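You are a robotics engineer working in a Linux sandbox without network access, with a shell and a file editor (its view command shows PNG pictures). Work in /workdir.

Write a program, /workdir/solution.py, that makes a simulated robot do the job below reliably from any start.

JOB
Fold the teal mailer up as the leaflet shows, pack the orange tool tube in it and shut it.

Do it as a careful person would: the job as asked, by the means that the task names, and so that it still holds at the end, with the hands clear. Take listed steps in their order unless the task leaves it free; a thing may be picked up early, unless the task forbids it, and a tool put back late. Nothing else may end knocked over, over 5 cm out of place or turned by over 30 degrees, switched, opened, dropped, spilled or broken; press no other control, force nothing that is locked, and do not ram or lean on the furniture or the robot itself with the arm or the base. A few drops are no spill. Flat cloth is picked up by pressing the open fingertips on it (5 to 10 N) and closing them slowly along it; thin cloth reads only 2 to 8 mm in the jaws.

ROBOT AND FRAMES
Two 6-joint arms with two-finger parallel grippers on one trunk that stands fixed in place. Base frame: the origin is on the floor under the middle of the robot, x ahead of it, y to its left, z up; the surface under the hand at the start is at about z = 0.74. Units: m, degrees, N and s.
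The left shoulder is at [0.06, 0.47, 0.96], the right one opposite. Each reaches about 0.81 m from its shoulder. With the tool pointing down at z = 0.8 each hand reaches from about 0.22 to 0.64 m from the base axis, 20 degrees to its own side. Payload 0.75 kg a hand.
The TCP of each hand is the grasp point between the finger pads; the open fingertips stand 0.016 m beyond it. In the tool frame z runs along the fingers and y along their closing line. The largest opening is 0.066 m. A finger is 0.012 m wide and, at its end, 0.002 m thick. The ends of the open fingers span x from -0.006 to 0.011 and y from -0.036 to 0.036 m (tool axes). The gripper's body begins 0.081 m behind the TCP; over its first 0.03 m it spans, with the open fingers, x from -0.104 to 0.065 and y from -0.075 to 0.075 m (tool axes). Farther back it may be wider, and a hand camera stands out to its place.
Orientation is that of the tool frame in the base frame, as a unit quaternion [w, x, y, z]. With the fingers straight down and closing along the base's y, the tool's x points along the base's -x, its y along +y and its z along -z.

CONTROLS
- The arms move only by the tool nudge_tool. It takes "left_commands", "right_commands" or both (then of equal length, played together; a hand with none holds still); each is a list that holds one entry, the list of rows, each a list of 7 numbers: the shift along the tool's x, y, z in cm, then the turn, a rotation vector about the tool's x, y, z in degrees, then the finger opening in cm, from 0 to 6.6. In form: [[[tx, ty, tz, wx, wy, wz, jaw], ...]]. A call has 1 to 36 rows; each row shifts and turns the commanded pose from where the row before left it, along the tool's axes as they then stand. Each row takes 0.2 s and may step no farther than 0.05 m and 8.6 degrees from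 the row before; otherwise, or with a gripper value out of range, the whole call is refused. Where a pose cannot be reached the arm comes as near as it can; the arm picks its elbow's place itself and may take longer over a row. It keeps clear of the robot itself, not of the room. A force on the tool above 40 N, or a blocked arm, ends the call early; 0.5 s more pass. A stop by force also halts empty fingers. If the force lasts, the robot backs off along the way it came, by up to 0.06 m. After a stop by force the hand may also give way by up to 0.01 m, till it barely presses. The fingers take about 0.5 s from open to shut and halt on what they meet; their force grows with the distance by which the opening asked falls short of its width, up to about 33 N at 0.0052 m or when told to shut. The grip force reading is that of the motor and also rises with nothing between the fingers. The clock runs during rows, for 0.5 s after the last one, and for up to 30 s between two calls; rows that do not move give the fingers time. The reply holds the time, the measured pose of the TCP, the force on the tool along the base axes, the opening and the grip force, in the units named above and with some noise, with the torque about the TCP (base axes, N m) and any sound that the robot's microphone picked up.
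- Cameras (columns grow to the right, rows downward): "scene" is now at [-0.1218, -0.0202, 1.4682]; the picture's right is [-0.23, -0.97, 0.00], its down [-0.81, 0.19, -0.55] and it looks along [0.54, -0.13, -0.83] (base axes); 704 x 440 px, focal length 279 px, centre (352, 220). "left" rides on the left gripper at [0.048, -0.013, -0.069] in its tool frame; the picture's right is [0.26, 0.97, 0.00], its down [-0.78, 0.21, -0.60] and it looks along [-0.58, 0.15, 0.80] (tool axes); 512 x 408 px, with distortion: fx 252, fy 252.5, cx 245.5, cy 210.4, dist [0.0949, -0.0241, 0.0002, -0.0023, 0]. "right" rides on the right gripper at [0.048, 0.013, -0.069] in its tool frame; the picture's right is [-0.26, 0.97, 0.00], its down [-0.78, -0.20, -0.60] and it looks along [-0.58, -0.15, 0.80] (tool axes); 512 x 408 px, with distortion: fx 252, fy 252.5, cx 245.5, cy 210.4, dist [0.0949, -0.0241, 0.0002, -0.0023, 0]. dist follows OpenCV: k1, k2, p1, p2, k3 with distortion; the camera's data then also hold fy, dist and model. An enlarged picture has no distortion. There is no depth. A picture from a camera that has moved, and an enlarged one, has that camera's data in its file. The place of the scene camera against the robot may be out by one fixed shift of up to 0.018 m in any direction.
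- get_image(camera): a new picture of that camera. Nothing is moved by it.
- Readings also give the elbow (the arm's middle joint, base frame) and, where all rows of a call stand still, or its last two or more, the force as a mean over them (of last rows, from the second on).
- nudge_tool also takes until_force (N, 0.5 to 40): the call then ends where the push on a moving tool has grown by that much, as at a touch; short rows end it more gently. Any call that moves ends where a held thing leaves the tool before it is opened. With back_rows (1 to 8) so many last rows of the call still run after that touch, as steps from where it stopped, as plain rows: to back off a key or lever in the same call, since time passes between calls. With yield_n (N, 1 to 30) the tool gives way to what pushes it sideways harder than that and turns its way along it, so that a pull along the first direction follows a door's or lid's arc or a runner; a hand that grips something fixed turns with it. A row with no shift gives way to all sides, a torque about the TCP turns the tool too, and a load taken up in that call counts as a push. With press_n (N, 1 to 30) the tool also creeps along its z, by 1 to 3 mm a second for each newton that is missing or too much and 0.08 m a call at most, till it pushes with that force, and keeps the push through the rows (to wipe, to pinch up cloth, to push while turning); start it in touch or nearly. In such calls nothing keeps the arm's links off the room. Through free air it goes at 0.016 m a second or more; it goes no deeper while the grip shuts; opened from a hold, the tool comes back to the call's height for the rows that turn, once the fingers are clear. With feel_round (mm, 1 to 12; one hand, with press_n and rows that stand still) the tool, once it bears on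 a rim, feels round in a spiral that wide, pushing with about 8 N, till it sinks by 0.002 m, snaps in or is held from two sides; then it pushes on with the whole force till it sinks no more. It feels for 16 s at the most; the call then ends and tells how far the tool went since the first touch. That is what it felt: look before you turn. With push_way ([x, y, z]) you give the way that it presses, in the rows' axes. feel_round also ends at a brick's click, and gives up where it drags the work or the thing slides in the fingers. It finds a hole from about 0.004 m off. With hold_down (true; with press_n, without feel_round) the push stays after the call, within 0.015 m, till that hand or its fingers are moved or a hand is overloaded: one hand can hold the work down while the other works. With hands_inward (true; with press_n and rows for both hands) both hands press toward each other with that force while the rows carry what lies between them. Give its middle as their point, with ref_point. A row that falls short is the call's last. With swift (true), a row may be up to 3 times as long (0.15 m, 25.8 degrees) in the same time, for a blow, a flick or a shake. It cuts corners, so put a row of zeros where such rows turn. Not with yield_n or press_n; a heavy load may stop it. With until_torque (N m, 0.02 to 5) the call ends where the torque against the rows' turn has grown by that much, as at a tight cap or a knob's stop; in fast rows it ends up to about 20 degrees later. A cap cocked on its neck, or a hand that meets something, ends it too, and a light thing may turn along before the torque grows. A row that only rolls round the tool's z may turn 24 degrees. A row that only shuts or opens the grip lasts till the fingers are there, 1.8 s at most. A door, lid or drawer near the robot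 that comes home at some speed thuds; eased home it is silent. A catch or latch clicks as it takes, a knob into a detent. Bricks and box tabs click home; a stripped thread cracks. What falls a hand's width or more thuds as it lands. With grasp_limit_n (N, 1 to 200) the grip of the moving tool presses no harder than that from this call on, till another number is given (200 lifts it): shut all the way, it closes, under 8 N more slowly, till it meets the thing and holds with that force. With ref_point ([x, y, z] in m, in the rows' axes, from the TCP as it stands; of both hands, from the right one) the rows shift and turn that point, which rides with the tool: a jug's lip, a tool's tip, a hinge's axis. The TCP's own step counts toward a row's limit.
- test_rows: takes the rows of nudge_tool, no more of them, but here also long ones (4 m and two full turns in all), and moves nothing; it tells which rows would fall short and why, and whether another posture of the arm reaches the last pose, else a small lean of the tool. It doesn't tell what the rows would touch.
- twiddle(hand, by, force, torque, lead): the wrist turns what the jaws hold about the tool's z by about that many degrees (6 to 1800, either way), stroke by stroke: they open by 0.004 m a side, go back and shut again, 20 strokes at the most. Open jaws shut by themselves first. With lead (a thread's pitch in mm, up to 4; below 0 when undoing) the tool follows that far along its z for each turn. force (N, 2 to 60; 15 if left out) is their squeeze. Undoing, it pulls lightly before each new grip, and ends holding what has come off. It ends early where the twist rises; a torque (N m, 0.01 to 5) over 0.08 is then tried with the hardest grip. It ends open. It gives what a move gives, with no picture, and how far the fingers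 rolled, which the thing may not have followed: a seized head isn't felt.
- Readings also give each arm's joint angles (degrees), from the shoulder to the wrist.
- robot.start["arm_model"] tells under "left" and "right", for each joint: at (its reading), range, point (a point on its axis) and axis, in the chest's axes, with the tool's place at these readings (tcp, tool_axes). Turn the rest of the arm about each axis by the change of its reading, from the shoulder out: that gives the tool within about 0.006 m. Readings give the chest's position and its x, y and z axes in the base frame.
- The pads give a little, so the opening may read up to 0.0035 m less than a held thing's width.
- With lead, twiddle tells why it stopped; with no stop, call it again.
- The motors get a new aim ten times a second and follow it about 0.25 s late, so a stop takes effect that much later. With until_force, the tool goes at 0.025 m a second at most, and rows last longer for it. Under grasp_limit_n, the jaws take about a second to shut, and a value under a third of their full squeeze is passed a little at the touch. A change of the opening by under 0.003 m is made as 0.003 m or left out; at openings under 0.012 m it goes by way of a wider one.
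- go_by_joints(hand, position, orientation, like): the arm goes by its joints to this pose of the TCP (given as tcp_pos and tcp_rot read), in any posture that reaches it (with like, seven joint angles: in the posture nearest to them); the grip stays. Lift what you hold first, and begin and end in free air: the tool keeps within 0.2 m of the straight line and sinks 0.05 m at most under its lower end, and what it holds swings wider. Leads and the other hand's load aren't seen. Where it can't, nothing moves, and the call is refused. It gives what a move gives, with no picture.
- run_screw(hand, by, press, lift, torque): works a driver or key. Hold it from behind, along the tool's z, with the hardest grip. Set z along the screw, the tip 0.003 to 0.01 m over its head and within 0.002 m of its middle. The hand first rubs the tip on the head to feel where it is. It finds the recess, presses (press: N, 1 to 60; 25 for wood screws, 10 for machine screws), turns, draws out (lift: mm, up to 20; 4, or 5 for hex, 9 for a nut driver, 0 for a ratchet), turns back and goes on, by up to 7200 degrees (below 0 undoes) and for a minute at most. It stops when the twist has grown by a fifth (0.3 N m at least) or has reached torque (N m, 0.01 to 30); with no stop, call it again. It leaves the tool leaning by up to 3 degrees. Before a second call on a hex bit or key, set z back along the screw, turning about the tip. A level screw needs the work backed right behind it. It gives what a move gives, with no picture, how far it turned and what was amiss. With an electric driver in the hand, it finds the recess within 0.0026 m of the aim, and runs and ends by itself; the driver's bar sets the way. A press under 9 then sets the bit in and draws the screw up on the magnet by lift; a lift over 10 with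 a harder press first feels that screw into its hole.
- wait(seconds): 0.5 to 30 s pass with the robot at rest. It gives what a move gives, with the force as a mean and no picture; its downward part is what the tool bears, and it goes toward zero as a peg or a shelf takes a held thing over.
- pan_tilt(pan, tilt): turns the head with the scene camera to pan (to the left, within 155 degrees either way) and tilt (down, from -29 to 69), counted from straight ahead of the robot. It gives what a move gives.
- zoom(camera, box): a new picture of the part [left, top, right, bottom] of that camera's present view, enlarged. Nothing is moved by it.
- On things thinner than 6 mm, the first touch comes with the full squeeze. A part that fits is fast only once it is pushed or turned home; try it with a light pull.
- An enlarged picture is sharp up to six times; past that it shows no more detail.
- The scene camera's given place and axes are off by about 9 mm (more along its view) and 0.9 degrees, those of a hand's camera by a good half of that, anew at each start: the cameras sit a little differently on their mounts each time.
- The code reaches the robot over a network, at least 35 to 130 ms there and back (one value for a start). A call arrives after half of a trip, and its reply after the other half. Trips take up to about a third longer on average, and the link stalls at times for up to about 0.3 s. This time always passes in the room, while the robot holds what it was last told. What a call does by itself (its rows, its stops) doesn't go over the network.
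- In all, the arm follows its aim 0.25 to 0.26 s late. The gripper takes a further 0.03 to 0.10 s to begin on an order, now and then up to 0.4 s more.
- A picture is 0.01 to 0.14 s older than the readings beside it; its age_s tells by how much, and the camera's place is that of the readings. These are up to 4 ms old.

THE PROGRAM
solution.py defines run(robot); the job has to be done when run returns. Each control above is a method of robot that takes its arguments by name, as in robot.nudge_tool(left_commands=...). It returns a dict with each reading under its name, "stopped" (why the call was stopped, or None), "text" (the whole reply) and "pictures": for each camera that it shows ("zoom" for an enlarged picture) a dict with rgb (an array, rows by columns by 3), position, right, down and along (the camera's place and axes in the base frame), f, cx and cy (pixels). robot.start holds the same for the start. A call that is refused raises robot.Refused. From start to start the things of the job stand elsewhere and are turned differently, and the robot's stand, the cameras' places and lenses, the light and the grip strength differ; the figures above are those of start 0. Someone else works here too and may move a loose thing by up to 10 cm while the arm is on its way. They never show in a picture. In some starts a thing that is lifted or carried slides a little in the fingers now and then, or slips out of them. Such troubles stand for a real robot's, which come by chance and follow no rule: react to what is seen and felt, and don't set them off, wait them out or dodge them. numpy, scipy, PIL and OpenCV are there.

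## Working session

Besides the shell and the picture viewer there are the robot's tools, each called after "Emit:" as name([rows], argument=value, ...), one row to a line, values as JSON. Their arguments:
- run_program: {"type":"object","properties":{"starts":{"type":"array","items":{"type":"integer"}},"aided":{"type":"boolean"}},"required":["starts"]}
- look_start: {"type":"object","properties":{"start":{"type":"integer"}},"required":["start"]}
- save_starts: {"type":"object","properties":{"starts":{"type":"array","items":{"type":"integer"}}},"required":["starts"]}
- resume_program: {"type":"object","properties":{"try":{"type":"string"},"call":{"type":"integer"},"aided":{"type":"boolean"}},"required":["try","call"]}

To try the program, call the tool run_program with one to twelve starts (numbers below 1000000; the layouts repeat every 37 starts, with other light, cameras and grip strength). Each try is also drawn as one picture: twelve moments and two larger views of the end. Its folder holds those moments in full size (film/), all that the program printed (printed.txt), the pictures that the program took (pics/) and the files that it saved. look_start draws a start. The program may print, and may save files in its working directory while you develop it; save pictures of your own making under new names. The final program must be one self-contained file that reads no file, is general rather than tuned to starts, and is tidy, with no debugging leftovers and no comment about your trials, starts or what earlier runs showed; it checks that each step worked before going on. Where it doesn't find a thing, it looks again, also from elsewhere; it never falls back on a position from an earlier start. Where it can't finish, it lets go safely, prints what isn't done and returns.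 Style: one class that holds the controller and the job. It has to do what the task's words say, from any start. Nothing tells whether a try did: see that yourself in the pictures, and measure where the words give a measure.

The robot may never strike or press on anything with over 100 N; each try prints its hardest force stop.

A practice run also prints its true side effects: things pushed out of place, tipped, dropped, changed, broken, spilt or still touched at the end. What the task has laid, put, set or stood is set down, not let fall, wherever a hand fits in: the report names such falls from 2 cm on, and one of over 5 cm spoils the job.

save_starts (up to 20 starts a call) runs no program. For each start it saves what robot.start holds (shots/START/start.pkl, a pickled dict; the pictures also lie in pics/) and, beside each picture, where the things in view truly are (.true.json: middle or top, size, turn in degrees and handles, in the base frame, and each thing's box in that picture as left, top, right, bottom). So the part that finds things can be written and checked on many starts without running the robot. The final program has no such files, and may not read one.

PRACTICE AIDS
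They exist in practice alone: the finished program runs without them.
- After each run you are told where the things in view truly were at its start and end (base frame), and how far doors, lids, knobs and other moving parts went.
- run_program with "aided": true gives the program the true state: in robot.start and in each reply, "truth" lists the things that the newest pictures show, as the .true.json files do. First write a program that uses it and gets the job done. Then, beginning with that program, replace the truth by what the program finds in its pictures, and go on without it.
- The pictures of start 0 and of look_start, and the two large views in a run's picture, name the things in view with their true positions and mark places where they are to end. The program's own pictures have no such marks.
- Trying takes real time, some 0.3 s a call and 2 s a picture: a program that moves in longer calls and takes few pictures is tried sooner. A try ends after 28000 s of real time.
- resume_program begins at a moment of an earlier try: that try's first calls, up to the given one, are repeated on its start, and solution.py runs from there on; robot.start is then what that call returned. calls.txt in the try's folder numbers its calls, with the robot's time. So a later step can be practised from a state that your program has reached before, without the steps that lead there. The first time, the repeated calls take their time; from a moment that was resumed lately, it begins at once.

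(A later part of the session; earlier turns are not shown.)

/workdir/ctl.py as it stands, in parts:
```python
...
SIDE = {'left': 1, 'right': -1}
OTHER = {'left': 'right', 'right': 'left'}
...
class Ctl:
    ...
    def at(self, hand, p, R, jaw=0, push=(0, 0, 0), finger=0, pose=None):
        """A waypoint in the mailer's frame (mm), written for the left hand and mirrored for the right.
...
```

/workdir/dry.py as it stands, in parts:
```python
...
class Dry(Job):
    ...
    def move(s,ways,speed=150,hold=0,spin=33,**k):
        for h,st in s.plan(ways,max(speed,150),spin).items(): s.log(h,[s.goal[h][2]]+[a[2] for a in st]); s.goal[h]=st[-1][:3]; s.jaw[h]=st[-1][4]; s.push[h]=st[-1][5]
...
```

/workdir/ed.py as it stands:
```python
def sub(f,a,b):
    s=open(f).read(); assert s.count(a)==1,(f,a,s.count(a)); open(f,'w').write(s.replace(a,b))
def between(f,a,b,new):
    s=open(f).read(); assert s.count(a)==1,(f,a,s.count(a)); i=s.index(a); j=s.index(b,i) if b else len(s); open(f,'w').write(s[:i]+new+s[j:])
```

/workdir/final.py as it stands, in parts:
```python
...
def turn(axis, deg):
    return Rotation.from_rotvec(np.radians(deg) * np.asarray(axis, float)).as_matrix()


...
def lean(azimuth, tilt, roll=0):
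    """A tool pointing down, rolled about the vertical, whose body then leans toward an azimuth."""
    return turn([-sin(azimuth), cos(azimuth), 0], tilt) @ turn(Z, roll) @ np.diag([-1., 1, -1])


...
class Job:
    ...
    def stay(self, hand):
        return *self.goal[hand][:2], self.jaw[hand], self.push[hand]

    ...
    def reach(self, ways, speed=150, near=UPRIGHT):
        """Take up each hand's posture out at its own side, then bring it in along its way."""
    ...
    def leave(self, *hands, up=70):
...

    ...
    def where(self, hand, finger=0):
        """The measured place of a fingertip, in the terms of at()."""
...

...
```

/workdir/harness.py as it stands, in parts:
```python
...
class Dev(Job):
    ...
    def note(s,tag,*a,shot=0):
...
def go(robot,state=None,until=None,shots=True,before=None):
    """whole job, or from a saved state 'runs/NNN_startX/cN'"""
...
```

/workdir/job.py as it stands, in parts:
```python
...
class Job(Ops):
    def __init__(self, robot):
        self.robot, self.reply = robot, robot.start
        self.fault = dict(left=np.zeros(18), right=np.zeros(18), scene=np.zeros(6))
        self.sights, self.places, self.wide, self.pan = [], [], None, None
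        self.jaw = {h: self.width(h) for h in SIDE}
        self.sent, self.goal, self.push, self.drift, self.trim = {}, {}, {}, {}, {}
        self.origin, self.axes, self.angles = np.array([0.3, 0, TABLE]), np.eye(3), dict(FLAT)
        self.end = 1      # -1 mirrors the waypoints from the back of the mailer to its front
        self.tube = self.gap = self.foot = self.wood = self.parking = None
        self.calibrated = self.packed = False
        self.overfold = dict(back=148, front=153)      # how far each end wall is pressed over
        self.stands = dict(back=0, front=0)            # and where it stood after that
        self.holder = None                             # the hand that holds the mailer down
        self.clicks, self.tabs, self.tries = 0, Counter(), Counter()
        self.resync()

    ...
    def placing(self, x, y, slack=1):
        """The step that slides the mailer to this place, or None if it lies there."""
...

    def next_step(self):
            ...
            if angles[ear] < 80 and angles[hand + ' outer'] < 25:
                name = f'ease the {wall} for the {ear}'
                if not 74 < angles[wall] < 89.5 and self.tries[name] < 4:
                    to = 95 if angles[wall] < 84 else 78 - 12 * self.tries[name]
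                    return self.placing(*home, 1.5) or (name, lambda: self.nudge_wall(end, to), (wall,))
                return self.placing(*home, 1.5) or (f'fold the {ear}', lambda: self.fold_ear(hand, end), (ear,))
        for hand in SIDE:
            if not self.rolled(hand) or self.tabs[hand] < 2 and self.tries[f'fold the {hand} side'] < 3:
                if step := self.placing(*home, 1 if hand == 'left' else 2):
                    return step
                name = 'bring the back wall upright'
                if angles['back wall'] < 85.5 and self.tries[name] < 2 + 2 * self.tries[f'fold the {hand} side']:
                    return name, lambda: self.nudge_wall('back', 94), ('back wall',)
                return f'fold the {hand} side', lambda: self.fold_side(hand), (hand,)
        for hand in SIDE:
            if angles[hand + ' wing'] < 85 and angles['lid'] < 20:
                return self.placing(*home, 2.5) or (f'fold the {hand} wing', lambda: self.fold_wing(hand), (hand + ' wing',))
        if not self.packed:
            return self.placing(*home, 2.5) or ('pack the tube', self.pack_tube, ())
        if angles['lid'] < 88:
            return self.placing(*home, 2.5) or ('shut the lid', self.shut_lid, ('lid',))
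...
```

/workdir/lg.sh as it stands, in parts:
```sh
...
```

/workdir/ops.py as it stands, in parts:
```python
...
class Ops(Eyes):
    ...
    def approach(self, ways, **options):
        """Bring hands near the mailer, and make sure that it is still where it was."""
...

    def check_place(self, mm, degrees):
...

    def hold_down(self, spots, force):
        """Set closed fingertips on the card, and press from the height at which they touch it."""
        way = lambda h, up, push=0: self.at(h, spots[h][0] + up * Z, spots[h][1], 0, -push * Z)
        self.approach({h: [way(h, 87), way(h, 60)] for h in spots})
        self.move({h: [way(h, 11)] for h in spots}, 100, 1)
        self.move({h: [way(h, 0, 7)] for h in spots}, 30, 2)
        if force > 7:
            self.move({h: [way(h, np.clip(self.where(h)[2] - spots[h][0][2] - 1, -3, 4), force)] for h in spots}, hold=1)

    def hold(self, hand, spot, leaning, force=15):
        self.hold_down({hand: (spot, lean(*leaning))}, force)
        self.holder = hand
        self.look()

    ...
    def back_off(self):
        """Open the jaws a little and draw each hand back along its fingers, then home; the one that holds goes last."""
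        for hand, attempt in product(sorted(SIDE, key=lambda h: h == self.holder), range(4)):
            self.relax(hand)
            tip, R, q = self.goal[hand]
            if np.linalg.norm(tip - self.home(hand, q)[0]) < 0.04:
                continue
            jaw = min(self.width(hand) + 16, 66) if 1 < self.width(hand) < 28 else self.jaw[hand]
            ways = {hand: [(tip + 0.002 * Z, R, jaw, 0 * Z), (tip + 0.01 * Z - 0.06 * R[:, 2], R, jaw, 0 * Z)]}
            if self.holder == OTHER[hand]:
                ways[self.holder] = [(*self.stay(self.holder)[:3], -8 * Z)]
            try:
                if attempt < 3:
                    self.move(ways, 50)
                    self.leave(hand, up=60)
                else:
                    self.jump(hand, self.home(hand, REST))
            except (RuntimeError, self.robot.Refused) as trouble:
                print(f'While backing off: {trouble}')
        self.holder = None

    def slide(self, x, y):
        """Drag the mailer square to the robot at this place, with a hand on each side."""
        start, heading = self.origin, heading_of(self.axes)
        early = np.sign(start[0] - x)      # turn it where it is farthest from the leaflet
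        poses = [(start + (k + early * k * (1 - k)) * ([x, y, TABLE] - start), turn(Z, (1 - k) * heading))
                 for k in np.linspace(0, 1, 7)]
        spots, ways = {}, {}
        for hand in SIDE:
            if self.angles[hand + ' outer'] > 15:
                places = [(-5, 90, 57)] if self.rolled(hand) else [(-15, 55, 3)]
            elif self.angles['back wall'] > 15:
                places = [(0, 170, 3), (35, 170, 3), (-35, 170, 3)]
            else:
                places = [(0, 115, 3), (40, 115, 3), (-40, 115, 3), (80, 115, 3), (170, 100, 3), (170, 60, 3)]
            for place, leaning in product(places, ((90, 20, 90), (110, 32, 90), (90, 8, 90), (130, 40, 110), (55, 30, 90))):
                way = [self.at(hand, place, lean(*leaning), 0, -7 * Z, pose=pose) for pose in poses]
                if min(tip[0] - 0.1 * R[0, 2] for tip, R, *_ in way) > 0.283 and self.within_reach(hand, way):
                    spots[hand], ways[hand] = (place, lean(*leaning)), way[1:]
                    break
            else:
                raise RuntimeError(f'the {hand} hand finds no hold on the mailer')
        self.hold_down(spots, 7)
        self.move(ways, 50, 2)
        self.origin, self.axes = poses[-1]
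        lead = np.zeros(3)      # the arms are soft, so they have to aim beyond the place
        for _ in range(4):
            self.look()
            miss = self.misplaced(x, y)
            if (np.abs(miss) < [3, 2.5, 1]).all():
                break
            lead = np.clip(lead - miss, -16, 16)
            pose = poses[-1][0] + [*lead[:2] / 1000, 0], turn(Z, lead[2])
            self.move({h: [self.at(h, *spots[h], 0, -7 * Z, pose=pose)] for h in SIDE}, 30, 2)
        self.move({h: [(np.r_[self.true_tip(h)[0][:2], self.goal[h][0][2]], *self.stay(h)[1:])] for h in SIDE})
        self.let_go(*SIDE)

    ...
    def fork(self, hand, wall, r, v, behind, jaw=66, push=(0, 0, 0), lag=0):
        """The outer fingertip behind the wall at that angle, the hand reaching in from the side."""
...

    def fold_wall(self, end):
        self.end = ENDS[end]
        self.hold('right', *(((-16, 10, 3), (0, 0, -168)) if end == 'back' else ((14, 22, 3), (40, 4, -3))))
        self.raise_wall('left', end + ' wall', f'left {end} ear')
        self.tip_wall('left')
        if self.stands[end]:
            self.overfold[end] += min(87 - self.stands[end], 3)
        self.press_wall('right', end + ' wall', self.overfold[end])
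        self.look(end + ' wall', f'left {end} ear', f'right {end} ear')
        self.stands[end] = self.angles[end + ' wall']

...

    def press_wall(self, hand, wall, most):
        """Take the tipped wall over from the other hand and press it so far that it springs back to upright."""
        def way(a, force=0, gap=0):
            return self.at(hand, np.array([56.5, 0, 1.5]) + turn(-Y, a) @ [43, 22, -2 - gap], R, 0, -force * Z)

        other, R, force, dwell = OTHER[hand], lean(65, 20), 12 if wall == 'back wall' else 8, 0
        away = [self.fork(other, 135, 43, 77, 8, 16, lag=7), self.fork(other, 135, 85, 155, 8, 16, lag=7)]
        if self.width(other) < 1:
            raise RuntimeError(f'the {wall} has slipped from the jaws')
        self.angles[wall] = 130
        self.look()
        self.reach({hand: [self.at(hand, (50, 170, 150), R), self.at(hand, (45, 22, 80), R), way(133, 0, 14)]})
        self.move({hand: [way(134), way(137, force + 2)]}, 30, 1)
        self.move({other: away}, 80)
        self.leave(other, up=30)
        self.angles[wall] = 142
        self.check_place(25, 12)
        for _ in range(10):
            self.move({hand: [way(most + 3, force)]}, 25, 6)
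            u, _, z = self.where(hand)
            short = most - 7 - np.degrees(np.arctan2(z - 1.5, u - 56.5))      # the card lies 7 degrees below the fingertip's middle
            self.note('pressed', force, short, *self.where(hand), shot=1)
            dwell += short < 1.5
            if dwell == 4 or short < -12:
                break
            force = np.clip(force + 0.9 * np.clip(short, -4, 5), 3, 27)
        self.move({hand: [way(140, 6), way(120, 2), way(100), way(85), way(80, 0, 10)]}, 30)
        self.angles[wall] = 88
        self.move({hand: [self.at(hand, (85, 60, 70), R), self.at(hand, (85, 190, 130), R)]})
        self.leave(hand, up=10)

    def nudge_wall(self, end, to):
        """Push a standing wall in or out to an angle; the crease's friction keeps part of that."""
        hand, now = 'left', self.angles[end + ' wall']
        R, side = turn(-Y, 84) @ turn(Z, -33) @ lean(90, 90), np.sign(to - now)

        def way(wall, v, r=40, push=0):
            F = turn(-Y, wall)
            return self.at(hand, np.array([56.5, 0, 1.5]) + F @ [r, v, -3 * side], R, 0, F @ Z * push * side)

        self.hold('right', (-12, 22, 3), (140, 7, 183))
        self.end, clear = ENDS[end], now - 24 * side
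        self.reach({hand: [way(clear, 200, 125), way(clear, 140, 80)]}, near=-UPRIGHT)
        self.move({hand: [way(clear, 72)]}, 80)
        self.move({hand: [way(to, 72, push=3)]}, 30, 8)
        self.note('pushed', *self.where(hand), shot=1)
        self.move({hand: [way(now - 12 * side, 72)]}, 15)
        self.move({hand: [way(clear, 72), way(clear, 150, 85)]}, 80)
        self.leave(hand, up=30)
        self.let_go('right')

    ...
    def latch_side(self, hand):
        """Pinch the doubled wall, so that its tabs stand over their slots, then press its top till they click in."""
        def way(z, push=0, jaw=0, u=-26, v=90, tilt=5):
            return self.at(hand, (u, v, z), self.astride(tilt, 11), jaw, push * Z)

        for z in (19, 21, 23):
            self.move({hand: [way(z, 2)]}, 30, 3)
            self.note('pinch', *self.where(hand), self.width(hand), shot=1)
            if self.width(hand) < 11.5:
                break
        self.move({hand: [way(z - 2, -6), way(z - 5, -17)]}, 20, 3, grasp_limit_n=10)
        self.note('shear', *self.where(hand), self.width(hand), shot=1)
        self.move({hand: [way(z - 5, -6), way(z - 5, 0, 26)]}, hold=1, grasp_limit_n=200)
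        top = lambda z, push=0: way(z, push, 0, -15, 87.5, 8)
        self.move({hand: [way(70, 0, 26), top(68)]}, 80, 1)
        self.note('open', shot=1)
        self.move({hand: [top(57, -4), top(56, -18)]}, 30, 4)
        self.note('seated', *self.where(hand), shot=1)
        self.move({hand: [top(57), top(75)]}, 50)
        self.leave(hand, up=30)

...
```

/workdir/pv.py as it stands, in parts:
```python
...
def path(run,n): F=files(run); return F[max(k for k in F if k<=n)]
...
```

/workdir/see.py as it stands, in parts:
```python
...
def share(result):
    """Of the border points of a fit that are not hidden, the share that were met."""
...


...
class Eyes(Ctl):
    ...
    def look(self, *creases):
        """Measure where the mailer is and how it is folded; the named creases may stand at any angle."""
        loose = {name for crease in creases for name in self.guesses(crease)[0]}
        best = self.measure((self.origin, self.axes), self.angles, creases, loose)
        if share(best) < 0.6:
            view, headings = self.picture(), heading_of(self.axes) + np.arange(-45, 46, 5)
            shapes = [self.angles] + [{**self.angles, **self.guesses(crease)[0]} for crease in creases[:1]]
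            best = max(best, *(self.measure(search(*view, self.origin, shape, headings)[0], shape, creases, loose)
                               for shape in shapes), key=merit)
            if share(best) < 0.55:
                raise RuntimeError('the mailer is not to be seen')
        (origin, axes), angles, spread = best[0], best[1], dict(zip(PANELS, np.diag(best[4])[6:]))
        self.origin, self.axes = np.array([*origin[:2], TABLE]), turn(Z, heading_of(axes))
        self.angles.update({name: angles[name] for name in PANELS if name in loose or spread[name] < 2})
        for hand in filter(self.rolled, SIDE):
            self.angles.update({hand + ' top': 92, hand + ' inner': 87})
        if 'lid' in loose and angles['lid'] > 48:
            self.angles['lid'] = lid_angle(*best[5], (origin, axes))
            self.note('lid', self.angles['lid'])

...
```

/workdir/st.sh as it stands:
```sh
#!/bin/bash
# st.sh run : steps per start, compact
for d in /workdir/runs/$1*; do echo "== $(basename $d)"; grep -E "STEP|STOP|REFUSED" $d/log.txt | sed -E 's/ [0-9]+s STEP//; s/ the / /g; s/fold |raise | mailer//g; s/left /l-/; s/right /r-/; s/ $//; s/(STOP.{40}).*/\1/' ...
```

```bash
cd /workdir && python3 - <<'EOF'
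from ed import *
between('ops.py',"        for z in (19, 21, 23):","        self.move({hand: [way(z - 2, -6)",'''        z = 20
        for _ in range(6):
            self.move({hand: [way(z, 1, v=min(94.5 - self.width(hand) / 2 + 4, 90))]}, 30, 3)
            width = self.width(hand)
            self.note('pinch', *self.where(hand), width, shot=1)
            if width < 10.3:
                break
            v, tilt = 94.5 - width / 2, np.clip(width + 1, 13, 19)      # leaning outward lifts the inner wall off the floor
            self.move({hand: [way(z + 1, 1, v=v + 1.5, tilt=tilt)]}, 30, 2, 20)
            self.note('lean', *self.where(hand), self.width(hand), shot=1)
            self.move({hand: [way(z + 1, 1, v=v + 2)]}, 30, 1, 20, grasp_limit_n=8)
            self.note('back', *self.where(hand), self.width(hand), shot=1)
            self.move({hand: [self.stay(hand)]}, grasp_limit_n=200)
''')
# press with a look
between('ops.py',"    def press_wall(self","    def nudge_wall",'''    def press_wall(self, hand, wall, most):
        """Take the tipped wall over from the other hand and press it so far that it springs back to upright."""
        def way(a, force=0, gap=0, r=43, pose=None):
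            return self.at(hand, np.array([56.5, 0, 1.5]) + turn(-Y, a) @ [r, 22, -2 - gap], R, 0, -force * Z, pose=pose)

        other, R, force, dwell = OTHER[hand], lean(65, 20), 12 if wall == 'back wall' else 8, 0
        away = [self.fork(other, 135, 43, 77, 8, 16, lag=7), self.fork(other, 135, 85, 155, 8, 16, lag=7)]
        if self.width(other) < 1:
            raise RuntimeError(f'the {wall} has slipped from the jaws')
        self.angles[wall] = 130
        self.look()
        self.reach({hand: [self.at(hand, (50, 170, 150), R), self.at(hand, (45, 22, 80), R), way(133, 0, 14)]})
        self.move({hand: [way(134), way(137, force + 2)]}, 30, 1)
        self.move({other: away}, 80)
        self.leave(other, up=30)
        self.angles[wall] = 142
        self.check_place(25, 12)
        pose = self.origin, self.axes
        for _ in range(10):
            self.move({hand: [way(most + 3, force, pose=pose)]}, 25, 6)
            self.check_place(25, 12)
            u, _, z = self.where(hand) - [56.5, 0, 1.5]
            r = np.hypot(u, z)
            short = most - np.degrees(np.arctan2(z, u) + 5.8 / r)      # the card's middle lies 5.8 mm under the fingertips' middle
            self.note('pressed', force, short, *self.where(hand), shot=1)
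            dwell += short < 1.5
            if dwell == 4 or short < -12:
                break
            force = np.clip(force + 0.9 * np.clip(short, -4, 5), 3, 27)
        r = np.clip(r, 32, 43)
        self.move({hand: [way(135, 6, r=r), way(120, 2, r=r), way(100, r=r + 2), way(85), way(80, 0, 10)]}, 30)
        self.angles[wall] = 88
        self.move({hand: [self.at(hand, (85, 60, 70), R), self.at(hand, (85, 190, 130), R)]})
        self.leave(hand, up=10)

''')
sub('ops.py',"self.overfold[end] += min(87 - self.stands[end], 3)","self.overfold[end] += min(1.5 * (88 - self.stands[end]), 5)")
sub('job.py',"dict(back=148, front=153)","dict(back=149, front=150)")
sub('see.py',"if share(best) < 0.6:\n            view","if share(best) < (0.75 if creases else 0.6):\n            view")
between('ops.py',"    def hold_down(self","    def hold(self",'''    def hold_down(self, spots, force):
        """Set closed fingertips on the card and press from the height at which they touch it; gives those heights."""
        way = lambda h, up, push=0: self.at(h, spots[h][0] + up * Z, spots[h][1], 0, -push * Z)
        self.approach({h: [way(h, 87), way(h, 60)] for h in spots})
        self.move({h: [way(h, 11)] for h in spots}, 100, 1)
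        self.move({h: [way(h, 5.5 * abs(spots[h][1][2, 0]), 7)] for h in spots}, 30, 2)
        heights = {h: np.clip(self.where(h)[2] - spots[h][0][2] - 1, -3, 4) for h in spots}
        self.move({h: [way(h, heights[h], force)] for h in spots}, hold=1)
        return heights

''')
sub('ops.py','''        spots, ways = {}, {}
''','''        spots = {}
''')
sub('ops.py',"spots[hand], ways[hand] = (place, lean(*leaning)), way[1:]","spots[hand] = place, lean(*leaning)")
sub('ops.py','''        self.hold_down(spots, 7)
        self.move(ways, 50, 2)
''','''        heights = self.hold_down(spots, 8)
        press = lambda h, pose: self.at(h, spots[h][0] + heights[h] * Z, spots[h][1], 0, -8 * Z, pose=pose)
        self.move({h: [press(h, pose) for pose in poses[1:]] for h in SIDE}, 50, 2)
''')
sub('ops.py',"self.move({h: [self.at(h, *spots[h], 0, -7 * Z, pose=pose)] for h in SIDE}, 30, 2)","self.move({h: [press(h, pose)] for h in SIDE}, 30, 2)")
sub('ops.py',"[(-15, 55, 3)]","[(-15, 35, 3)]")
sub('job.py','''                if step := self.placing(*home, 1 if hand == 'left' else 2):
                    return step
                name = 'bring the back wall upright'
                if angles['back wall'] < 85.5 and self.tries[name] < 2 + 2 * self.tries[f'fold the {hand} side']:
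''','''                name, tried = f'bring the back wall upright for the {hand} side', self.tries[f'fold the {hand} side']
                if step := self.placing(*home, 3 if tried else 1.3 if hand == 'left' else 2):
                    return step
                if angles['back wall'] < (84 if tried else 85.5) and self.tries[name] < min(2 + tried, 5):
''')
EOF
OMP_NUM_THREADS=1 python3 dry.py side wall 2>&1 | tail; cat > solution.py <<'EOF'
import sys; sys.path.insert(0,'/workdir')
from harness import *
def run(robot):
    go(robot,'runs/063_start12/c378',until=lambda s,n:'wing' in n or s.tries[n]>1 and 'side' in n)
EOF
ls runs/063_start12/c378.pkl
```

```text
    latch_side left: q4=170@0.38,-0.01,-4
reside right 50 ok 
    roll_side right: q4=173@0.40,0.05,4
    latch_side right: q4=174@0.40,0.05,4
reside left 90 ok 
    fold_side left: q4=171@0.38,-0.01,-4
    latch_side left: q4=170@0.38,-0.01,-4
reside right 90 ok 
    fold_side right: q4=175@0.40,0.05,4
    latch_side right: q4=174@0.40,0.05,4
runs/063_start12/c378.pkl
```

Emit:
resume_program(try="063_start12", call=378, aided=true)

```text
start 12: the program ran to its end; ended at 800 s after 119 calls; force stops 0; side effects: none; picture: runs/064_start12/film.png
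truly, at the start (base frame, m): teal mailer middle [0.392, -0.112, 0.741], turned -127.0 degrees; orange tool tube middle [0.545, 0.103, 0.753], turned 5.0 degrees; teal mailer inside top [0.395, -0.114, 0.743], turned -127.0 degrees; teal mailer left front ear middle [0.395, 0.029, 0.741], turned to -0.0 degrees (shut 90.0, open 0.0); teal mailer left inner wall middle [0.499, 0.032, 0.741], turned to 0.0 degrees (shut 90.0, open 0.0); teal mailer left wall top middle [0.482, 0.008, 0.741], turned to 0.0 degrees (shut 90.0, open 0.0); teal mailer right back ear middle [0.389, -0.253, 0.741], turned to 0.0 degrees (shut 90.0, open 0.0); teal mailer left outer wall middle [0.464, -0.016, 0.741], turned to -0.0 degrees (shut 90.0, open 0.0); teal mailer right outer wall middle [0.32, -0.208, 0.741], turned to -0.0 degrees (shut 90.0, open 0.0); teal mailer right lid wing middle [0.464, -0.292, 0.741], turned to 0.0 degrees (shut 90.0, open 0.0); teal mailer right wall top middle [0.302, -0.232, 0.741], turned to 0.0 degrees (shut 90.0, open 0.0); teal mailer back wall middle [0.459, -0.162, 0.741], turned to -0.0 degrees (shut 90.0, open 0.0); teal mailer right inner wall middle [0.285, -0.256, 0.741], turned to 0.0 degrees (shut 90.0, open 0.0); teal mailer lid middle [0.524, -0.21, 0.741], turned to -0.0 degrees (shut 90.0, open 0.0); teal mailer front wall middle [0.326, -0.062, 0.741], turned to 0.0 degrees (shut 90.0, open 0.0); teal mailer right front ear middle [0.258, -0.155, 0.741], turned to -0.0 degrees (shut 90.0, open 0.0)
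truly, at the end (base frame, m): teal mailer middle [0.388, 0.002, 0.741], turned -87.0 degrees; orange tool tube middle [0.484, 0.393, 0.753], turned 35.0 degrees; teal mailer inside top [0.392, 0.002, 0.743], turned -87.0 degrees; red hose plug middle [0.384, -0.469, 0.747], turned 0.0 degrees; teal mailer right lid wing middle [0.453, -0.096, 0.851], turned to -1.5 degrees (shut 90.0, open 0.0); blue hose plug middle [0.429, -0.494, 0.747], turned 0.0 degrees; yellow hose plug middle [0.474, -0.489, 0.747], turned 0.0 degrees; teal mailer right wall top middle [0.392, -0.088, 0.794], turned to 93.6 degrees (shut 90.0, open 0.0); teal mailer right outer wall middle [0.393, -0.092, 0.768], turned to 89.5 degrees (shut 90.0, open 0.0); teal mailer left lid wing middle [0.443, 0.106, 0.851], turned to -0.9 degrees (shut 90.0, open 0.0); teal mailer right inner wall middle [0.392, -0.085, 0.768], turned to 85.6 degrees (shut 90.0, open 0.0); pin block middle [0.478, 0.535, 0.752], turned -90.0 degrees; teal mailer tuck flap middle [0.45, 0.005, 0.927], turned to -0.0 degrees (shut 90.0, open 0.0); green hose plug middle [0.339, -0.599, 0.747], turned 0.0 degrees; teal mailer lid middle [0.447, 0.005, 0.849], turned to -1.3 degrees (shut 90.0, open 0.0); teal mailer left wall top middle [0.384, 0.092, 0.794], turned to 93.8 degrees (shut 90.0, open 0.0)
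truly, parts that move: teal mailer left front ear turns from 90 (shut) to 0 (open) degrees: -0 at the start, -38.2 to 172 on the way, 89.5 at the end; teal mailer left inner wall turns from 90 (shut) to 0 (open) degrees: 0 at the start, -1.5 to 108.6 on the way, 85.4 at the end; teal mailer left wall top turns from 90 (shut) to 0 (open) degrees: 0 at the start, -0.4 to 98 on the way, 93.8 at the end; teal mailer right back ear turns from 90 (shut) to 0 (open) degrees: 0 at the start, -28.1 to 172 on the way, 89.5 at the end; teal mailer left outer wall turns from 90 (shut) to 0 (open) degrees: -0 at the start, -0.1 to 90.6 on the way, 89.5 at the end; teal mailer right outer wall turns from 90 (shut) to 0 (open) degrees: -0 at the start, -0.1 to 90.5 on the way, 89.5 at the end; teal mailer right lid wing turns from 90 (shut) to 0 (open) degrees: 0 at the start, -2.1 to 1.2 on the way, -1.5 at the end; teal mailer right wall top turns from 90 (shut) to 0 (open) degrees: 0 at the start, -0.4 to 99.2 on the way, 93.6 at the end
until 497
{'slide the mailer': 3}
```

```bash
cd /workdir; K="lo lt li ro rt ri" W=130 ./lg.sh 064 379 800 "roll (58|85|74|87)|under|free|pry |open|pried|up |look" | sed -E 's/ [lr]err\[[^]]*\]//2'
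```

```text
#379 STEP fold the left side
#416 roll 88 158 -25 68.4 24 | li=55 lo=90 lt=98 M[0 1 0] 1 lerr[1 -1 5]
#418 pinch -24.8 85.4 22.1 20.8 | li=62 lo=89 lt=98 M[0 1 0] 1 rerr[0 -6 1]
#420 lean -24.4 88.3 24.2 16 | li=98 lo=89 lt=73 M[0 1 0] 1 lerr[2 3 3]
#422 back -24.2 88.8 22.6 14 | li=98 lo=89 lt=74 M[0 1 0] 1 lerr[2 3 2]
#425 pinch -24.1 91.2 22.4 8.8 | li=109 lo=90 lt=72 M[0 1 0] 1 rerr[0 -5 1]
#427 shear -25.9 91.5 8.7 9.6 | li=98 lo=90 lt=82 M[0 1 0] 1 lerr[0 1 -6] heard: click, click
#432 seated -16 87.8 55.7 | li=86 lo=90 lt=95 M[0 2 0] 1 rerr[0 -5 1]
#438 STEP fold the right side
#475 roll 88 158 -23.5 68 22.7 | li=85 lo=90 lt=94 ri=55 ro=90 rt=99 M[1 4 0] 1 rerr[2 1 3]
#477 pinch -23.7 84.6 21.4 21.2 | li=85 lo=90 lt=94 ri=63 ro=89 rt=97 M[1 5 0] 1
#479 lean -23.5 87.1 23.8 16.4 | li=85 lo=90 lt=94 ri=99 ro=89 rt=72 M[1 5 0] 1 rerr[2 -2 3]
#481 back -23.6 88 22.2 14 | li=85 lo=90 lt=94 ri=98 ro=89 rt=74 M[0 5 0] 1
#484 pinch -23.8 89.8 22.2 9 | li=85 lo=90 lt=94 ri=107 ro=90 rt=73 M[0 5 0] 1
#486 shear -26.6 90.3 10.5 9.6 | li=85 lo=90 lt=94 ri=98 ro=90 rt=82 M[0 5 0] 1 rerr[-1 0 -5] heard: click, click
#491 seated -15.5 86.9 57.5 | li=85 lo=90 lt=94 ri=86 ro=90 rt=95 M[0 5 0] 1
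```

```bash
cd /workdir && python3 - <<'EOF'
from ed import *
between('ops.py',"        z = 20\n        for _ in range(6):","        self.note('shear'",'''        for _ in range(5):
            self.move({hand: [way(20, 1)]}, 30, 3, grasp_limit_n=200)
            width = self.width(hand)
            self.note('pinch', *self.where(hand), width, shot=1)
            if width < 10.3:
                break
            v = 96 - width / 2      # the tabs rub on the floor; leaning the jaws outward lifts the inner wall off it
            self.move({hand: [way(21, 1, v=v, tilt=np.clip(width + 1, 13, 19))]}, 30, 2, 20)
            self.note('lean', *self.where(hand), self.width(hand), shot=1)
            self.move({hand: [way(21, 1, v=v)]}, 30, 1, 20, grasp_limit_n=8)
        self.move({hand: [way(18, -6), way(15, -17)]}, 20, 3, grasp_limit_n=10)
''')
sub('ops.py',"[way(z - 5, -6), way(z - 5, 0, 26)]","[way(15, -6), way(15, 0, 26)]")
sub('ops.py',"self.move(ways, 50)\n                    self.leave","self.move(ways, 50, grasp_limit_n=200)\n                    self.leave")
EOF
cat > solution.py <<'EOF'
import sys; sys.path.insert(0,'/workdir')
from harness import *
def run(robot):
    go(robot)
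EOF
OMP_NUM_THREADS=1 python3 dry.py "fold_side left" | tail -3
```

```text
fold_side left ok 
    roll_side left: q4=169@0.38,-0.01,-4
    latch_side left: q4=170@0.38,-0.01,-4
```

Emit:
run_program(starts=[0,5,10,16], aided=true)

```text
start 0: the program ran to its end; ended at 972 s after 649 calls; force stops 0; side effects: none; picture: runs/065_start0/film.png
truly, at the start (base frame, m): teal mailer middle [0.336, -0.045, 0.741], turned -96.0 degrees; orange tool tube middle [0.52, 0.147, 0.753], turned -12.0 degrees; teal mailer inside top [0.34, -0.046, 0.743], turned -96.0 degrees; drilled hub middle [0.439, 0.688, 0.754], turned -110.0 degrees; pin block middle [0.478, 0.585, 0.752], turned -90.0 degrees; teal mailer right outer wall middle [0.323, -0.165, 0.741], turned to -0.0 degrees (shut 90.0, open 0.0); teal mailer right wall top middle [0.32, -0.194, 0.741], turned to 0.0 degrees (shut 90.0, open 0.0); teal mailer right inner wall middle [0.317, -0.224, 0.741], turned to 0.0 degrees (shut 90.0, open 0.0); teal mailer right front ear middle [0.242, -0.151, 0.741], turned to -0.0 degrees (shut 90.0, open 0.0); teal mailer right back ear middle [0.405, -0.168, 0.741], turned to 0.0 degrees (shut 90.0, open 0.0); teal mailer front wall middle [0.254, -0.037, 0.741], turned to 0.0 degrees (shut 90.0, open 0.0); studded hub middle [0.457, 0.967, 0.764], turned -76.0 degrees; teal mailer back wall middle [0.419, -0.054, 0.741], turned to -0.0 degrees (shut 90.0, open 0.0); teal mailer right lid wing middle [0.49, -0.164, 0.741], turned to 0.0 degrees (shut 90.0, open 0.0); teal mailer lid middle [0.499, -0.063, 0.741], turned to -0.0 degrees (shut 90.0, open 0.0); teal mailer left outer wall middle [0.349, 0.074, 0.741], turned to -0.0 degrees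 (shut 90.0, open 0.0)
truly, at the end (base frame, m): teal mailer middle [0.396, 0.013, 0.741], turned -88.0 degrees; teal mailer inside top [0.4, 0.013, 0.743], turned -88.0 degrees; teal mailer left wall top middle [0.394, 0.103, 0.794], turned to 93.6 degrees (shut 90.0, open 0.0); teal mailer left back ear middle [0.425, 0.104, 0.766], turned to 89.5 degrees (shut 90.0, open 0.0); teal mailer left outer wall middle [0.394, 0.106, 0.768], turned to 89.5 degrees (shut 90.0, open 0.0); teal mailer left inner wall middle [0.394, 0.099, 0.768], turned to 85.6 degrees (shut 90.0, open 0.0); teal mailer left lid wing middle [0.394, 0.092, 0.773], turned to 98.4 degrees (shut 90.0, open 0.0); teal mailer right wall top middle [0.399, -0.078, 0.794], turned to 93.6 degrees (shut 90.0, open 0.0); teal mailer left front ear middle [0.362, 0.102, 0.767], turned to 89.5 degrees (shut 90.0, open 0.0); yellow hose plug middle [0.474, -0.439, 0.747], turned 0.0 degrees; teal mailer right outer wall middle [0.399, -0.081, 0.768], turned to 89.5 degrees (shut 90.0, open 0.0); red hose plug middle [0.384, -0.419, 0.747], turned 0.0 degrees; blue hose plug middle [0.429, -0.444, 0.747], turned 0.0 degrees; teal mailer right lid wing middle [0.399, -0.067, 0.773], turned to 98.4 degrees (shut 90.0, open 0.0); teal mailer right inner wall middle [0.399, -0.074, 0.768], turned to 85.7 degrees (shut 90.0, open 0.0); teal mailer right front ear middle [0.367, -0.078, 0.767], turned to 89.5 degrees (shut 90.0, open 0.0)
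truly, parts that move: teal mailer right outer wall turns from 90 (shut) to 0 (open) degrees: -0 at the start, -0.1 to 90.5 on the way, 89.5 at the end; teal mailer right wall top turns from 90 (shut) to 0 (open) degrees: 0 at the start, -0.3 to 99.2 on the way, 93.6 at the end; teal mailer right inner wall turns from 90 (shut) to 0 (open) degrees: 0 at the start, -0.3 to 106.3 on the way, 85.7 at the end; teal mailer right front ear turns from 90 (shut) to 0 (open) degrees: -0 at the start, -36.1 to 172 on the way, 89.5 at the end; teal mailer right back ear turns from 90 (shut) to 0 (open) degrees: 0 at the start, -33.4 to 172 on the way, 89.5 at the end; teal mailer front wall turns from 90 (shut) to 0 (open) degrees: 0 at the start, 0 to 150.3 on the way, 89.4 at the end; teal mailer back wall turns from 90 (shut) to 0 (open) degrees: -0 at the start, -0 to 149.5 on the way, 90.9 at the end; teal mailer right lid wing turns from 90 (shut) to 0 (open) degrees: 0 at the start, -2.4 to 172 on the way, 98.4 at the end
FINISHED 971.5
{'slide the mailer': 3}

start 5: the program ran to its end; ended at 1163 s after 754 calls; force stops 0; side effects: mailer lid is still touched; mailer flap is still touched; picture: runs/065_start5/film.png
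truly, at the start (base frame, m): teal mailer middle [0.279, -0.017, 0.742], turned -78.0 degrees; orange tool tube middle [0.539, 0.054, 0.756], turned -9.0 degrees; teal mailer inside top [0.283, -0.016, 0.743], turned -78.0 degrees; teal mailer left back ear middle [0.335, 0.112, 0.742], turned to -0.0 degrees (shut 90.0, open 0.0); teal mailer left wall top middle [0.247, 0.129, 0.742], turned to -0.0 degrees (shut 90.0, open 0.0); teal mailer left outer wall middle [0.254, 0.1, 0.742], turned to -0.0 degrees (shut 90.0, open 0.0); teal mailer left inner wall middle [0.241, 0.158, 0.742], turned to 0.0 degrees (shut 90.0, open 0.0); teal mailer left lid wing middle [0.42, 0.116, 0.742], turned to 0.0 degrees (shut 90.0, open 0.0); teal mailer right outer wall middle [0.304, -0.135, 0.742], turned to -0.0 degrees (shut 90.0, open 0.0); teal mailer right wall top middle [0.31, -0.164, 0.742], turned to -0.0 degrees (shut 90.0, open 0.0); teal mailer right inner wall middle [0.316, -0.192, 0.742], turned to -0.0 degrees (shut 90.0, open 0.0); teal mailer back wall middle [0.36, 0.0, 0.742], turned to 0.0 degrees (shut 90.0, open 0.0); teal mailer right back ear middle [0.383, -0.112, 0.742], turned to -0.0 degrees (shut 90.0, open 0.0); teal mailer right front ear middle [0.223, -0.146, 0.742], turned to -0.0 degrees (shut 90.0, open 0.0); teal mailer lid middle [0.44, 0.017, 0.742], turned to 0.0 degrees (shut 90.0, open 0.0); teal mailer right lid wing middle [0.462, -0.081, 0.742], turned to -0.0 degrees (shut 90.0, open 0.0)
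truly, at the end (base frame, m): teal mailer middle [0.476, 0.504, 0.846], turned -26.0 degrees; orange tool tube middle [0.448, 0.473, 0.826], turned 153.0 degrees; teal mailer inside top [0.476, 0.506, 0.85], turned -26.0 degrees; teal mailer tuck flap middle [0.439, 0.464, 1.011], turned to 111.3 degrees (shut 90.0, open 0.0); teal mailer lid middle [0.458, 0.495, 0.975], turned to -22.1 degrees (shut 90.0, open 0.0); teal mailer right lid wing middle [0.521, 0.444, 0.977], turned to 98.0 degrees (shut 90.0, open 0.0); teal mailer left lid wing middle [0.38, 0.514, 0.963], turned to 98.7 degrees (shut 90.0, open 0.0); teal mailer back wall middle [0.481, 0.526, 0.905], turned to 88.1 degrees (shut 90.0, open 0.0); teal mailer right wall top middle [0.536, 0.432, 0.892], turned to 90.5 degrees (shut 90.0, open 0.0); teal mailer right back ear middle [0.555, 0.47, 0.895], turned to 89.5 degrees (shut 90.0, open 0.0); teal mailer left wall top middle [0.376, 0.512, 0.875], turned to 92.1 degrees (shut 90.0, open 0.0); teal mailer right inner wall middle [0.543, 0.449, 0.873], turned to 88.7 degrees (shut 90.0, open 0.0); teal mailer left back ear middle [0.394, 0.55, 0.879], turned to 89.5 degrees (shut 90.0, open 0.0); teal mailer right outer wall middle [0.549, 0.446, 0.873], turned to 89.5 degrees (shut 90.0, open 0.0); teal mailer left inner wall middle [0.389, 0.526, 0.857], turned to 87.1 degrees (shut 90.0, open 0.0); teal mailer left outer wall middle [0.382, 0.529, 0.856], turned to 89.5 degrees (shut 90.0, open 0.0)
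truly, parts that move: teal mailer left back ear turns from 90 (shut) to 0 (open) degrees: -0 at the start, -37.3 to 172 on the way, 89.5 at the end; teal mailer left wall top turns from 90 (shut) to 0 (open) degrees: -0 at the start, -0.2 to 98.1 on the way, 92.1 at the end; teal mailer left outer wall turns from 90 (shut) to 0 (open) degrees: -0 at the start, -0.1 to 90.6 on the way, 89.5 at the end; teal mailer left inner wall turns from 90 (shut) to 0 (open) degrees: 0 at the start, -0.8 to 113.1 on the way, 87.1 at the end; teal mailer left lid wing turns from 90 (shut) to 0 (open) degrees: 0 at the start, -1.6 to 172 on the way, 98.7 at the end; teal mailer right outer wall turns from 90 (shut) to 0 (open) degrees: -0 at the start, -0.1 to 90.5 on the way, 89.5 at the end; teal mailer right wall top turns from 90 (shut) to 0 (open) degrees: -0 at the start, -0.4 to 99.3 on the way, 90.5 at the end; teal mailer right inner wall turns from 90 (shut) to 0 (open) degrees: -0 at the start, -0.1 to 114.3 on the way, 88.7 at the end
While trying to shut the lid: the lid is stuck
While trying to shut the lid: the tuck flap has missed the box
FAILED the mailer is not to be seen
{'slide the mailer': 3, 'centre the tube': 3, 'shut the lid': 2}

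start 10: the program ran to its end; ended at 716 s after 483 calls; force stops 0; side effects: none; picture: runs/065_start10/film.png
truly, at the start (base frame, m): teal mailer middle [0.321, -0.136, 0.742], turned -56.0 degrees; orange tool tube middle [0.473, 0.027, 0.756], turned 171.0 degrees; teal mailer inside top [0.324, -0.134, 0.743], turned -56.0 degrees; teal mailer right inner wall middle [0.421, -0.284, 0.742], turned to -0.0 degrees (shut 90.0, open 0.0); teal mailer right wall top middle [0.405, -0.26, 0.742], turned to -0.0 degrees (shut 90.0, open 0.0); teal mailer right outer wall middle [0.388, -0.235, 0.742], turned to -0.0 degrees (shut 90.0, open 0.0); teal mailer right front ear middle [0.317, -0.277, 0.742], turned to -0.0 degrees (shut 90.0, open 0.0); teal mailer right back ear middle [0.453, -0.185, 0.742], turned to -0.0 degrees (shut 90.0, open 0.0); teal mailer left lid wing middle [0.401, 0.041, 0.741], turned to 0.0 degrees (shut 90.0, open 0.0); teal mailer left back ear middle [0.324, 0.005, 0.742], turned to 0.0 degrees (shut 90.0, open 0.0); teal mailer left wall top middle [0.237, -0.012, 0.742], turned to -0.0 degrees (shut 90.0, open 0.0); teal mailer left inner wall middle [0.22, 0.012, 0.742], turned to -0.0 degrees (shut 90.0, open 0.0); teal mailer left outer wall middle [0.253, -0.037, 0.742], turned to 0.0 degrees (shut 90.0, open 0.0); leaflet middle [0.723, -0.257, 0.873], turned -97.0 degrees; teal mailer right lid wing middle [0.515, -0.127, 0.742], turned to 0.0 degrees (shut 90.0, open 0.0); teal mailer lid middle [0.457, -0.044, 0.741], turned to -0.0 degrees (shut 90.0, open 0.0)
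truly, at the end (base frame, m): teal mailer middle [0.37, 0.011, 0.741], turned -95.0 degrees; orange tool tube middle [0.487, 0.345, 0.753], turned -157.0 degrees; teal mailer inside top [0.374, 0.011, 0.743], turned -95.0 degrees; teal mailer left lid wing middle [0.392, 0.111, 0.833], turned to 1.3 degrees (shut 90.0, open 0.0); leaflet middle [0.723, -0.257, 0.873], turned -97.0 degrees; yellow hose plug middle [0.424, -0.539, 0.747], turned 0.0 degrees; teal mailer left inner wall middle [0.385, 0.19, 0.742], turned to 0.2 degrees (shut 90.0, open 0.0); pin block middle [0.428, 0.485, 0.752], turned -90.0 degrees; blue hose plug middle [0.379, -0.544, 0.747], turned 0.0 degrees; teal mailer left wall top middle [0.382, 0.161, 0.742], turned to -0.2 degrees (shut 90.0, open 0.0); red hose plug middle [0.334, -0.519, 0.747], turned 0.0 degrees; teal mailer right lid wing middle [0.376, -0.091, 0.833], turned to 1.3 degrees (shut 90.0, open 0.0); teal mailer left back ear middle [0.408, 0.098, 0.766], turned to 91.4 degrees (shut 90.0, open 0.0); teal mailer left outer wall middle [0.38, 0.131, 0.742], turned to 0.1 degrees (shut 90.0, open 0.0); teal mailer right inner wall middle [0.356, -0.167, 0.742], turned to 0.1 degrees (shut 90.0, open 0.0); teal mailer tuck flap middle [0.329, 0.015, 0.886], turned to 2.4 degrees (shut 90.0, open 0.0)
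truly, parts that move: teal mailer right inner wall turns from 90 (shut) to 0 (open) degrees: -0 at the start, -0 to 0.4 on the way, 0.1 at the end; teal mailer right wall top turns from 90 (shut) to 0 (open) degrees: -0 at the start, -0.3 to 1.1 on the way, -0.1 at the end; teal mailer right outer wall turns from 90 (shut) to 0 (open) degrees: -0 at the start, -0.1 to 2.7 on the way, 0.1 at the end; teal mailer right front ear turns from 90 (shut) to 0 (open) degrees: -0 at the start, -41.2 to 172 on the way, 91.2 at the end; teal mailer right back ear turns from 90 (shut) to 0 (open) degrees: -0 at the start, -53.1 to 172 on the way, 91.4 at the end; teal mailer left lid wing turns from 90 (shut) to 0 (open) degrees: 0 at the start, -4 to 8.9 on the way, 1.3 at the end; teal mailer left back ear turns from 90 (shut) to 0 (open) degrees: 0 at the start, -53.1 to 172 on the way, 91.4 at the end; teal mailer left wall top turns from 90 (shut) to 0 (open) degrees: -0 at the start, -0.3 to 1.3 on the way, -0.2 at the end
While trying to fold the left side: the mailer is not to be seen
While trying to slide the mailer: the mailer is not to be seen
While trying to fold the left side: the mailer is not to be seen
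While trying to slide the mailer: the mailer is not to be seen
While trying to fold the left side: the mailer is not to be seen
FAILED the mailer is not to be seen
{'slide the mailer': 5, 'fold the left side': 3}

start 16: the program ran to its end; ended at 1074 s after 711 calls; force stops 0; side effects: none; picture: runs/065_start16/film.png
truly, at the start (base frame, m): teal mailer middle [0.241, -0.035, 0.742], turned -66.0 degrees; orange tool tube middle [0.45, 0.14, 0.755], turned -14.0 degrees; teal mailer inside top [0.245, -0.033, 0.743], turned -66.0 degrees; teal mailer left lid wing middle [0.352, 0.125, 0.742], turned to 0.0 degrees (shut 90.0, open 0.0); teal mailer left back ear middle [0.27, 0.103, 0.742], turned to 0.0 degrees (shut 90.0, open 0.0); teal mailer lid middle [0.392, 0.031, 0.742], turned to 0.0 degrees (shut 90.0, open 0.0); teal mailer back wall middle [0.318, -0.001, 0.742], turned to 0.0 degrees (shut 90.0, open 0.0); teal mailer tuck flap middle [0.463, 0.063, 0.742], turned to -0.1 degrees (shut 90.0, open 0.0); teal mailer left outer wall middle [0.193, 0.075, 0.742], turned to 0.0 degrees (shut 90.0, open 0.0); teal mailer right outer wall middle [0.29, -0.145, 0.742], turned to -0.0 degrees (shut 90.0, open 0.0); teal mailer right wall top middle [0.302, -0.172, 0.742], turned to -0.0 degrees (shut 90.0, open 0.0); teal mailer right front ear middle [0.213, -0.172, 0.742], turned to -0.0 degrees (shut 90.0, open 0.0); teal mailer right back ear middle [0.362, -0.107, 0.742], turned to -0.0 degrees (shut 90.0, open 0.0); teal mailer right inner wall middle [0.313, -0.199, 0.742], turned to -0.0 degrees (shut 90.0, open 0.0); teal mailer front wall middle [0.166, -0.068, 0.742], turned to 0.0 degrees (shut 90.0, open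 0.0); teal mailer right lid wing middle [0.434, -0.061, 0.742], turned to -0.0 degrees (shut 90.0, open 0.0)
truly, at the end (base frame, m): teal mailer middle [0.388, 0.015, 0.741], turned -90.0 degrees; teal mailer inside top [0.392, 0.015, 0.743], turned -90.0 degrees; teal mailer left wall top middle [0.388, 0.105, 0.794], turned to 92.4 degrees (shut 90.0, open 0.0); teal mailer left back ear middle [0.42, 0.105, 0.766], turned to 89.5 degrees (shut 90.0, open 0.0); teal mailer left outer wall middle [0.388, 0.108, 0.768], turned to 89.5 degrees (shut 90.0, open 0.0); teal mailer left inner wall middle [0.388, 0.101, 0.768], turned to 86.9 degrees (shut 90.0, open 0.0); teal mailer left lid wing middle [0.388, 0.094, 0.773], turned to 98.2 degrees (shut 90.0, open 0.0); leaflet middle [0.699, -0.107, 0.873], turned -87.0 degrees; teal mailer right wall top middle [0.388, -0.075, 0.794], turned to 92.2 degrees (shut 90.0, open 0.0); teal mailer left front ear middle [0.356, 0.105, 0.767], turned to 89.5 degrees (shut 90.0, open 0.0); teal mailer right back ear middle [0.419, -0.075, 0.766], turned to 89.5 degrees (shut 90.0, open 0.0); teal mailer right outer wall middle [0.388, -0.079, 0.768], turned to 89.5 degrees (shut 90.0, open 0.0); yellow hose plug middle [0.374, -0.439, 0.747], turned 0.0 degrees; teal mailer right inner wall middle [0.388, -0.072, 0.768], turned to 87.0 degrees (shut 90.0, open 0.0); teal mailer right lid wing middle [0.388, -0.064, 0.773], turned to 98.4 degrees (shut 90.0, open 0.0); pin block middle [0.378, 0.585, 0.752], turned -90.0 degrees
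truly, parts that move: teal mailer left lid wing turns from 90 (shut) to 0 (open) degrees: 0 at the start, -26.1 to 172 on the way, 98.2 at the end; teal mailer left back ear turns from 90 (shut) to 0 (open) degrees: 0 at the start, -42.7 to 172 on the way, 89.5 at the end; teal mailer lid turns from 90 (shut) to 0 (open) degrees: 0 at the start, -5.8 to 91.5 on the way, 91.4 at the end; teal mailer back wall turns from 90 (shut) to 0 (open) degrees: 0 at the start, 0 to 151.9 on the way, 90.9 at the end; teal mailer tuck flap turns from 90 (shut) to 0 (open) degrees: -0.1 at the start, -0.2 to 124.7 on the way, 88.1 at the end; teal mailer left outer wall turns from 90 (shut) to 0 (open) degrees: 0 at the start, 0 to 90.6 on the way, 89.5 at the end; teal mailer right outer wall turns from 90 (shut) to 0 (open) degrees: -0 at the start, -0.1 to 90.5 on the way, 89.5 at the end; teal mailer right wall top turns from 90 (shut) to 0 (open) degrees: -0 at the start, -0.3 to 99.2 on the way, 92.2 at the end
While trying to fold the left side: the mailer has been moved
While trying to fold the left side: the mailer has been moved
While trying to pack the tube: the tube is not in the jaws
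FINISHED 1074.2
{'put the tube aside': 2, 'slide the mailer': 4, 'fold the left side': 3, 'pack the tube': 2}
```

```bash
cd /workdir; ./st.sh 065;  grep FORCE runs/065*/log.txt | cut -c10-70
```

```text
== 065_start0
#20 put tube aside;#35 slide;#51 measure arms;#88 back wall;#162 slide;#178 front wall;#259 slide;#280 l-back ear;#308 l-front ear;#336 r-back ear;#364 r-front ear;#392 bring back wall upr-for l-side;#411 l-side;#463 r-side;#516 l-wing;#543 r-wing;#570 pack tube;#591 shut lid;
== 065_start10
#21 put tube aside;#36 slide;#52 measure arms;#89 back wall;#155 slide;#171 front wall;#255 slide;#271 l-back ear;#299 l-front ear;#327 r-back ear;#355 r-front ear;#383 bring back wall upr-for l-side;#402 l-side;#414 slide;#435 l-side;#447 slide;#472 l-side;
== 065_start16
#21 put tube aside;#36 slide;#52 measure arms;#89 back wall;#154 slide;#170 front wall;#245 slide;REFUSED go_by_joints it found no way there; nothing moved;#263 l-back ear;REFUSED go_by_joints it found no way there; nothing moved;#293 l-front ear;#321 r-back ear;#349 r-front ear;#377 bring back wall upr-for l-side;#396 l-side;#403 l-side;#410 slide;#426 l-side;#484 r-side;#542 l-wing;#569 r-wing;#596 pack tube;#615 put tube aside;#630 pack tube;#651 shut lid;
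== 065_start5
#21 put tube aside;#36 slide;#52 measure arms;#89 back wall;#164 slide;#180 front wall;#264 slide;#280 l-back ear;#308 ease front wall for l-front ear;#327 l-front ear;#355 r-back ear;#383 r-front ear;#411 bring back wall upr-for l-side;#430 l-side;#487 r-side;#544 l-wing;#571 r-wing;#598 pack tube;#619 centre tube;#633 centre tube;#647 centre tube;#661 shut lid;#715 shut lid;
start5/log.txt:#709 1104s FORCE l [ 5 15 34]
start5/log.txt:#734 1140s FORCE l [-14  19  23]
start5/log.txt:#735 1141s FORCE l [-14  18  21]
start5/log.txt:#737 1142s FORCE l [-17  18  23]
start5/log.txt:#738 1144s FORCE l [-16  12  26]
start5/log.txt:#739 1145s FORCE l [-18  10  25]
start5/log.txt:#741 1146s FORCE l [-18   8  27]
start5/log.txt:#742 1147s FORCE l [-18   7  29]
start5/log.txt:#744 1148s FORCE l [-19   8  30]
start5/log.txt:#745 1150s FORCE l [-18   4  30]
```

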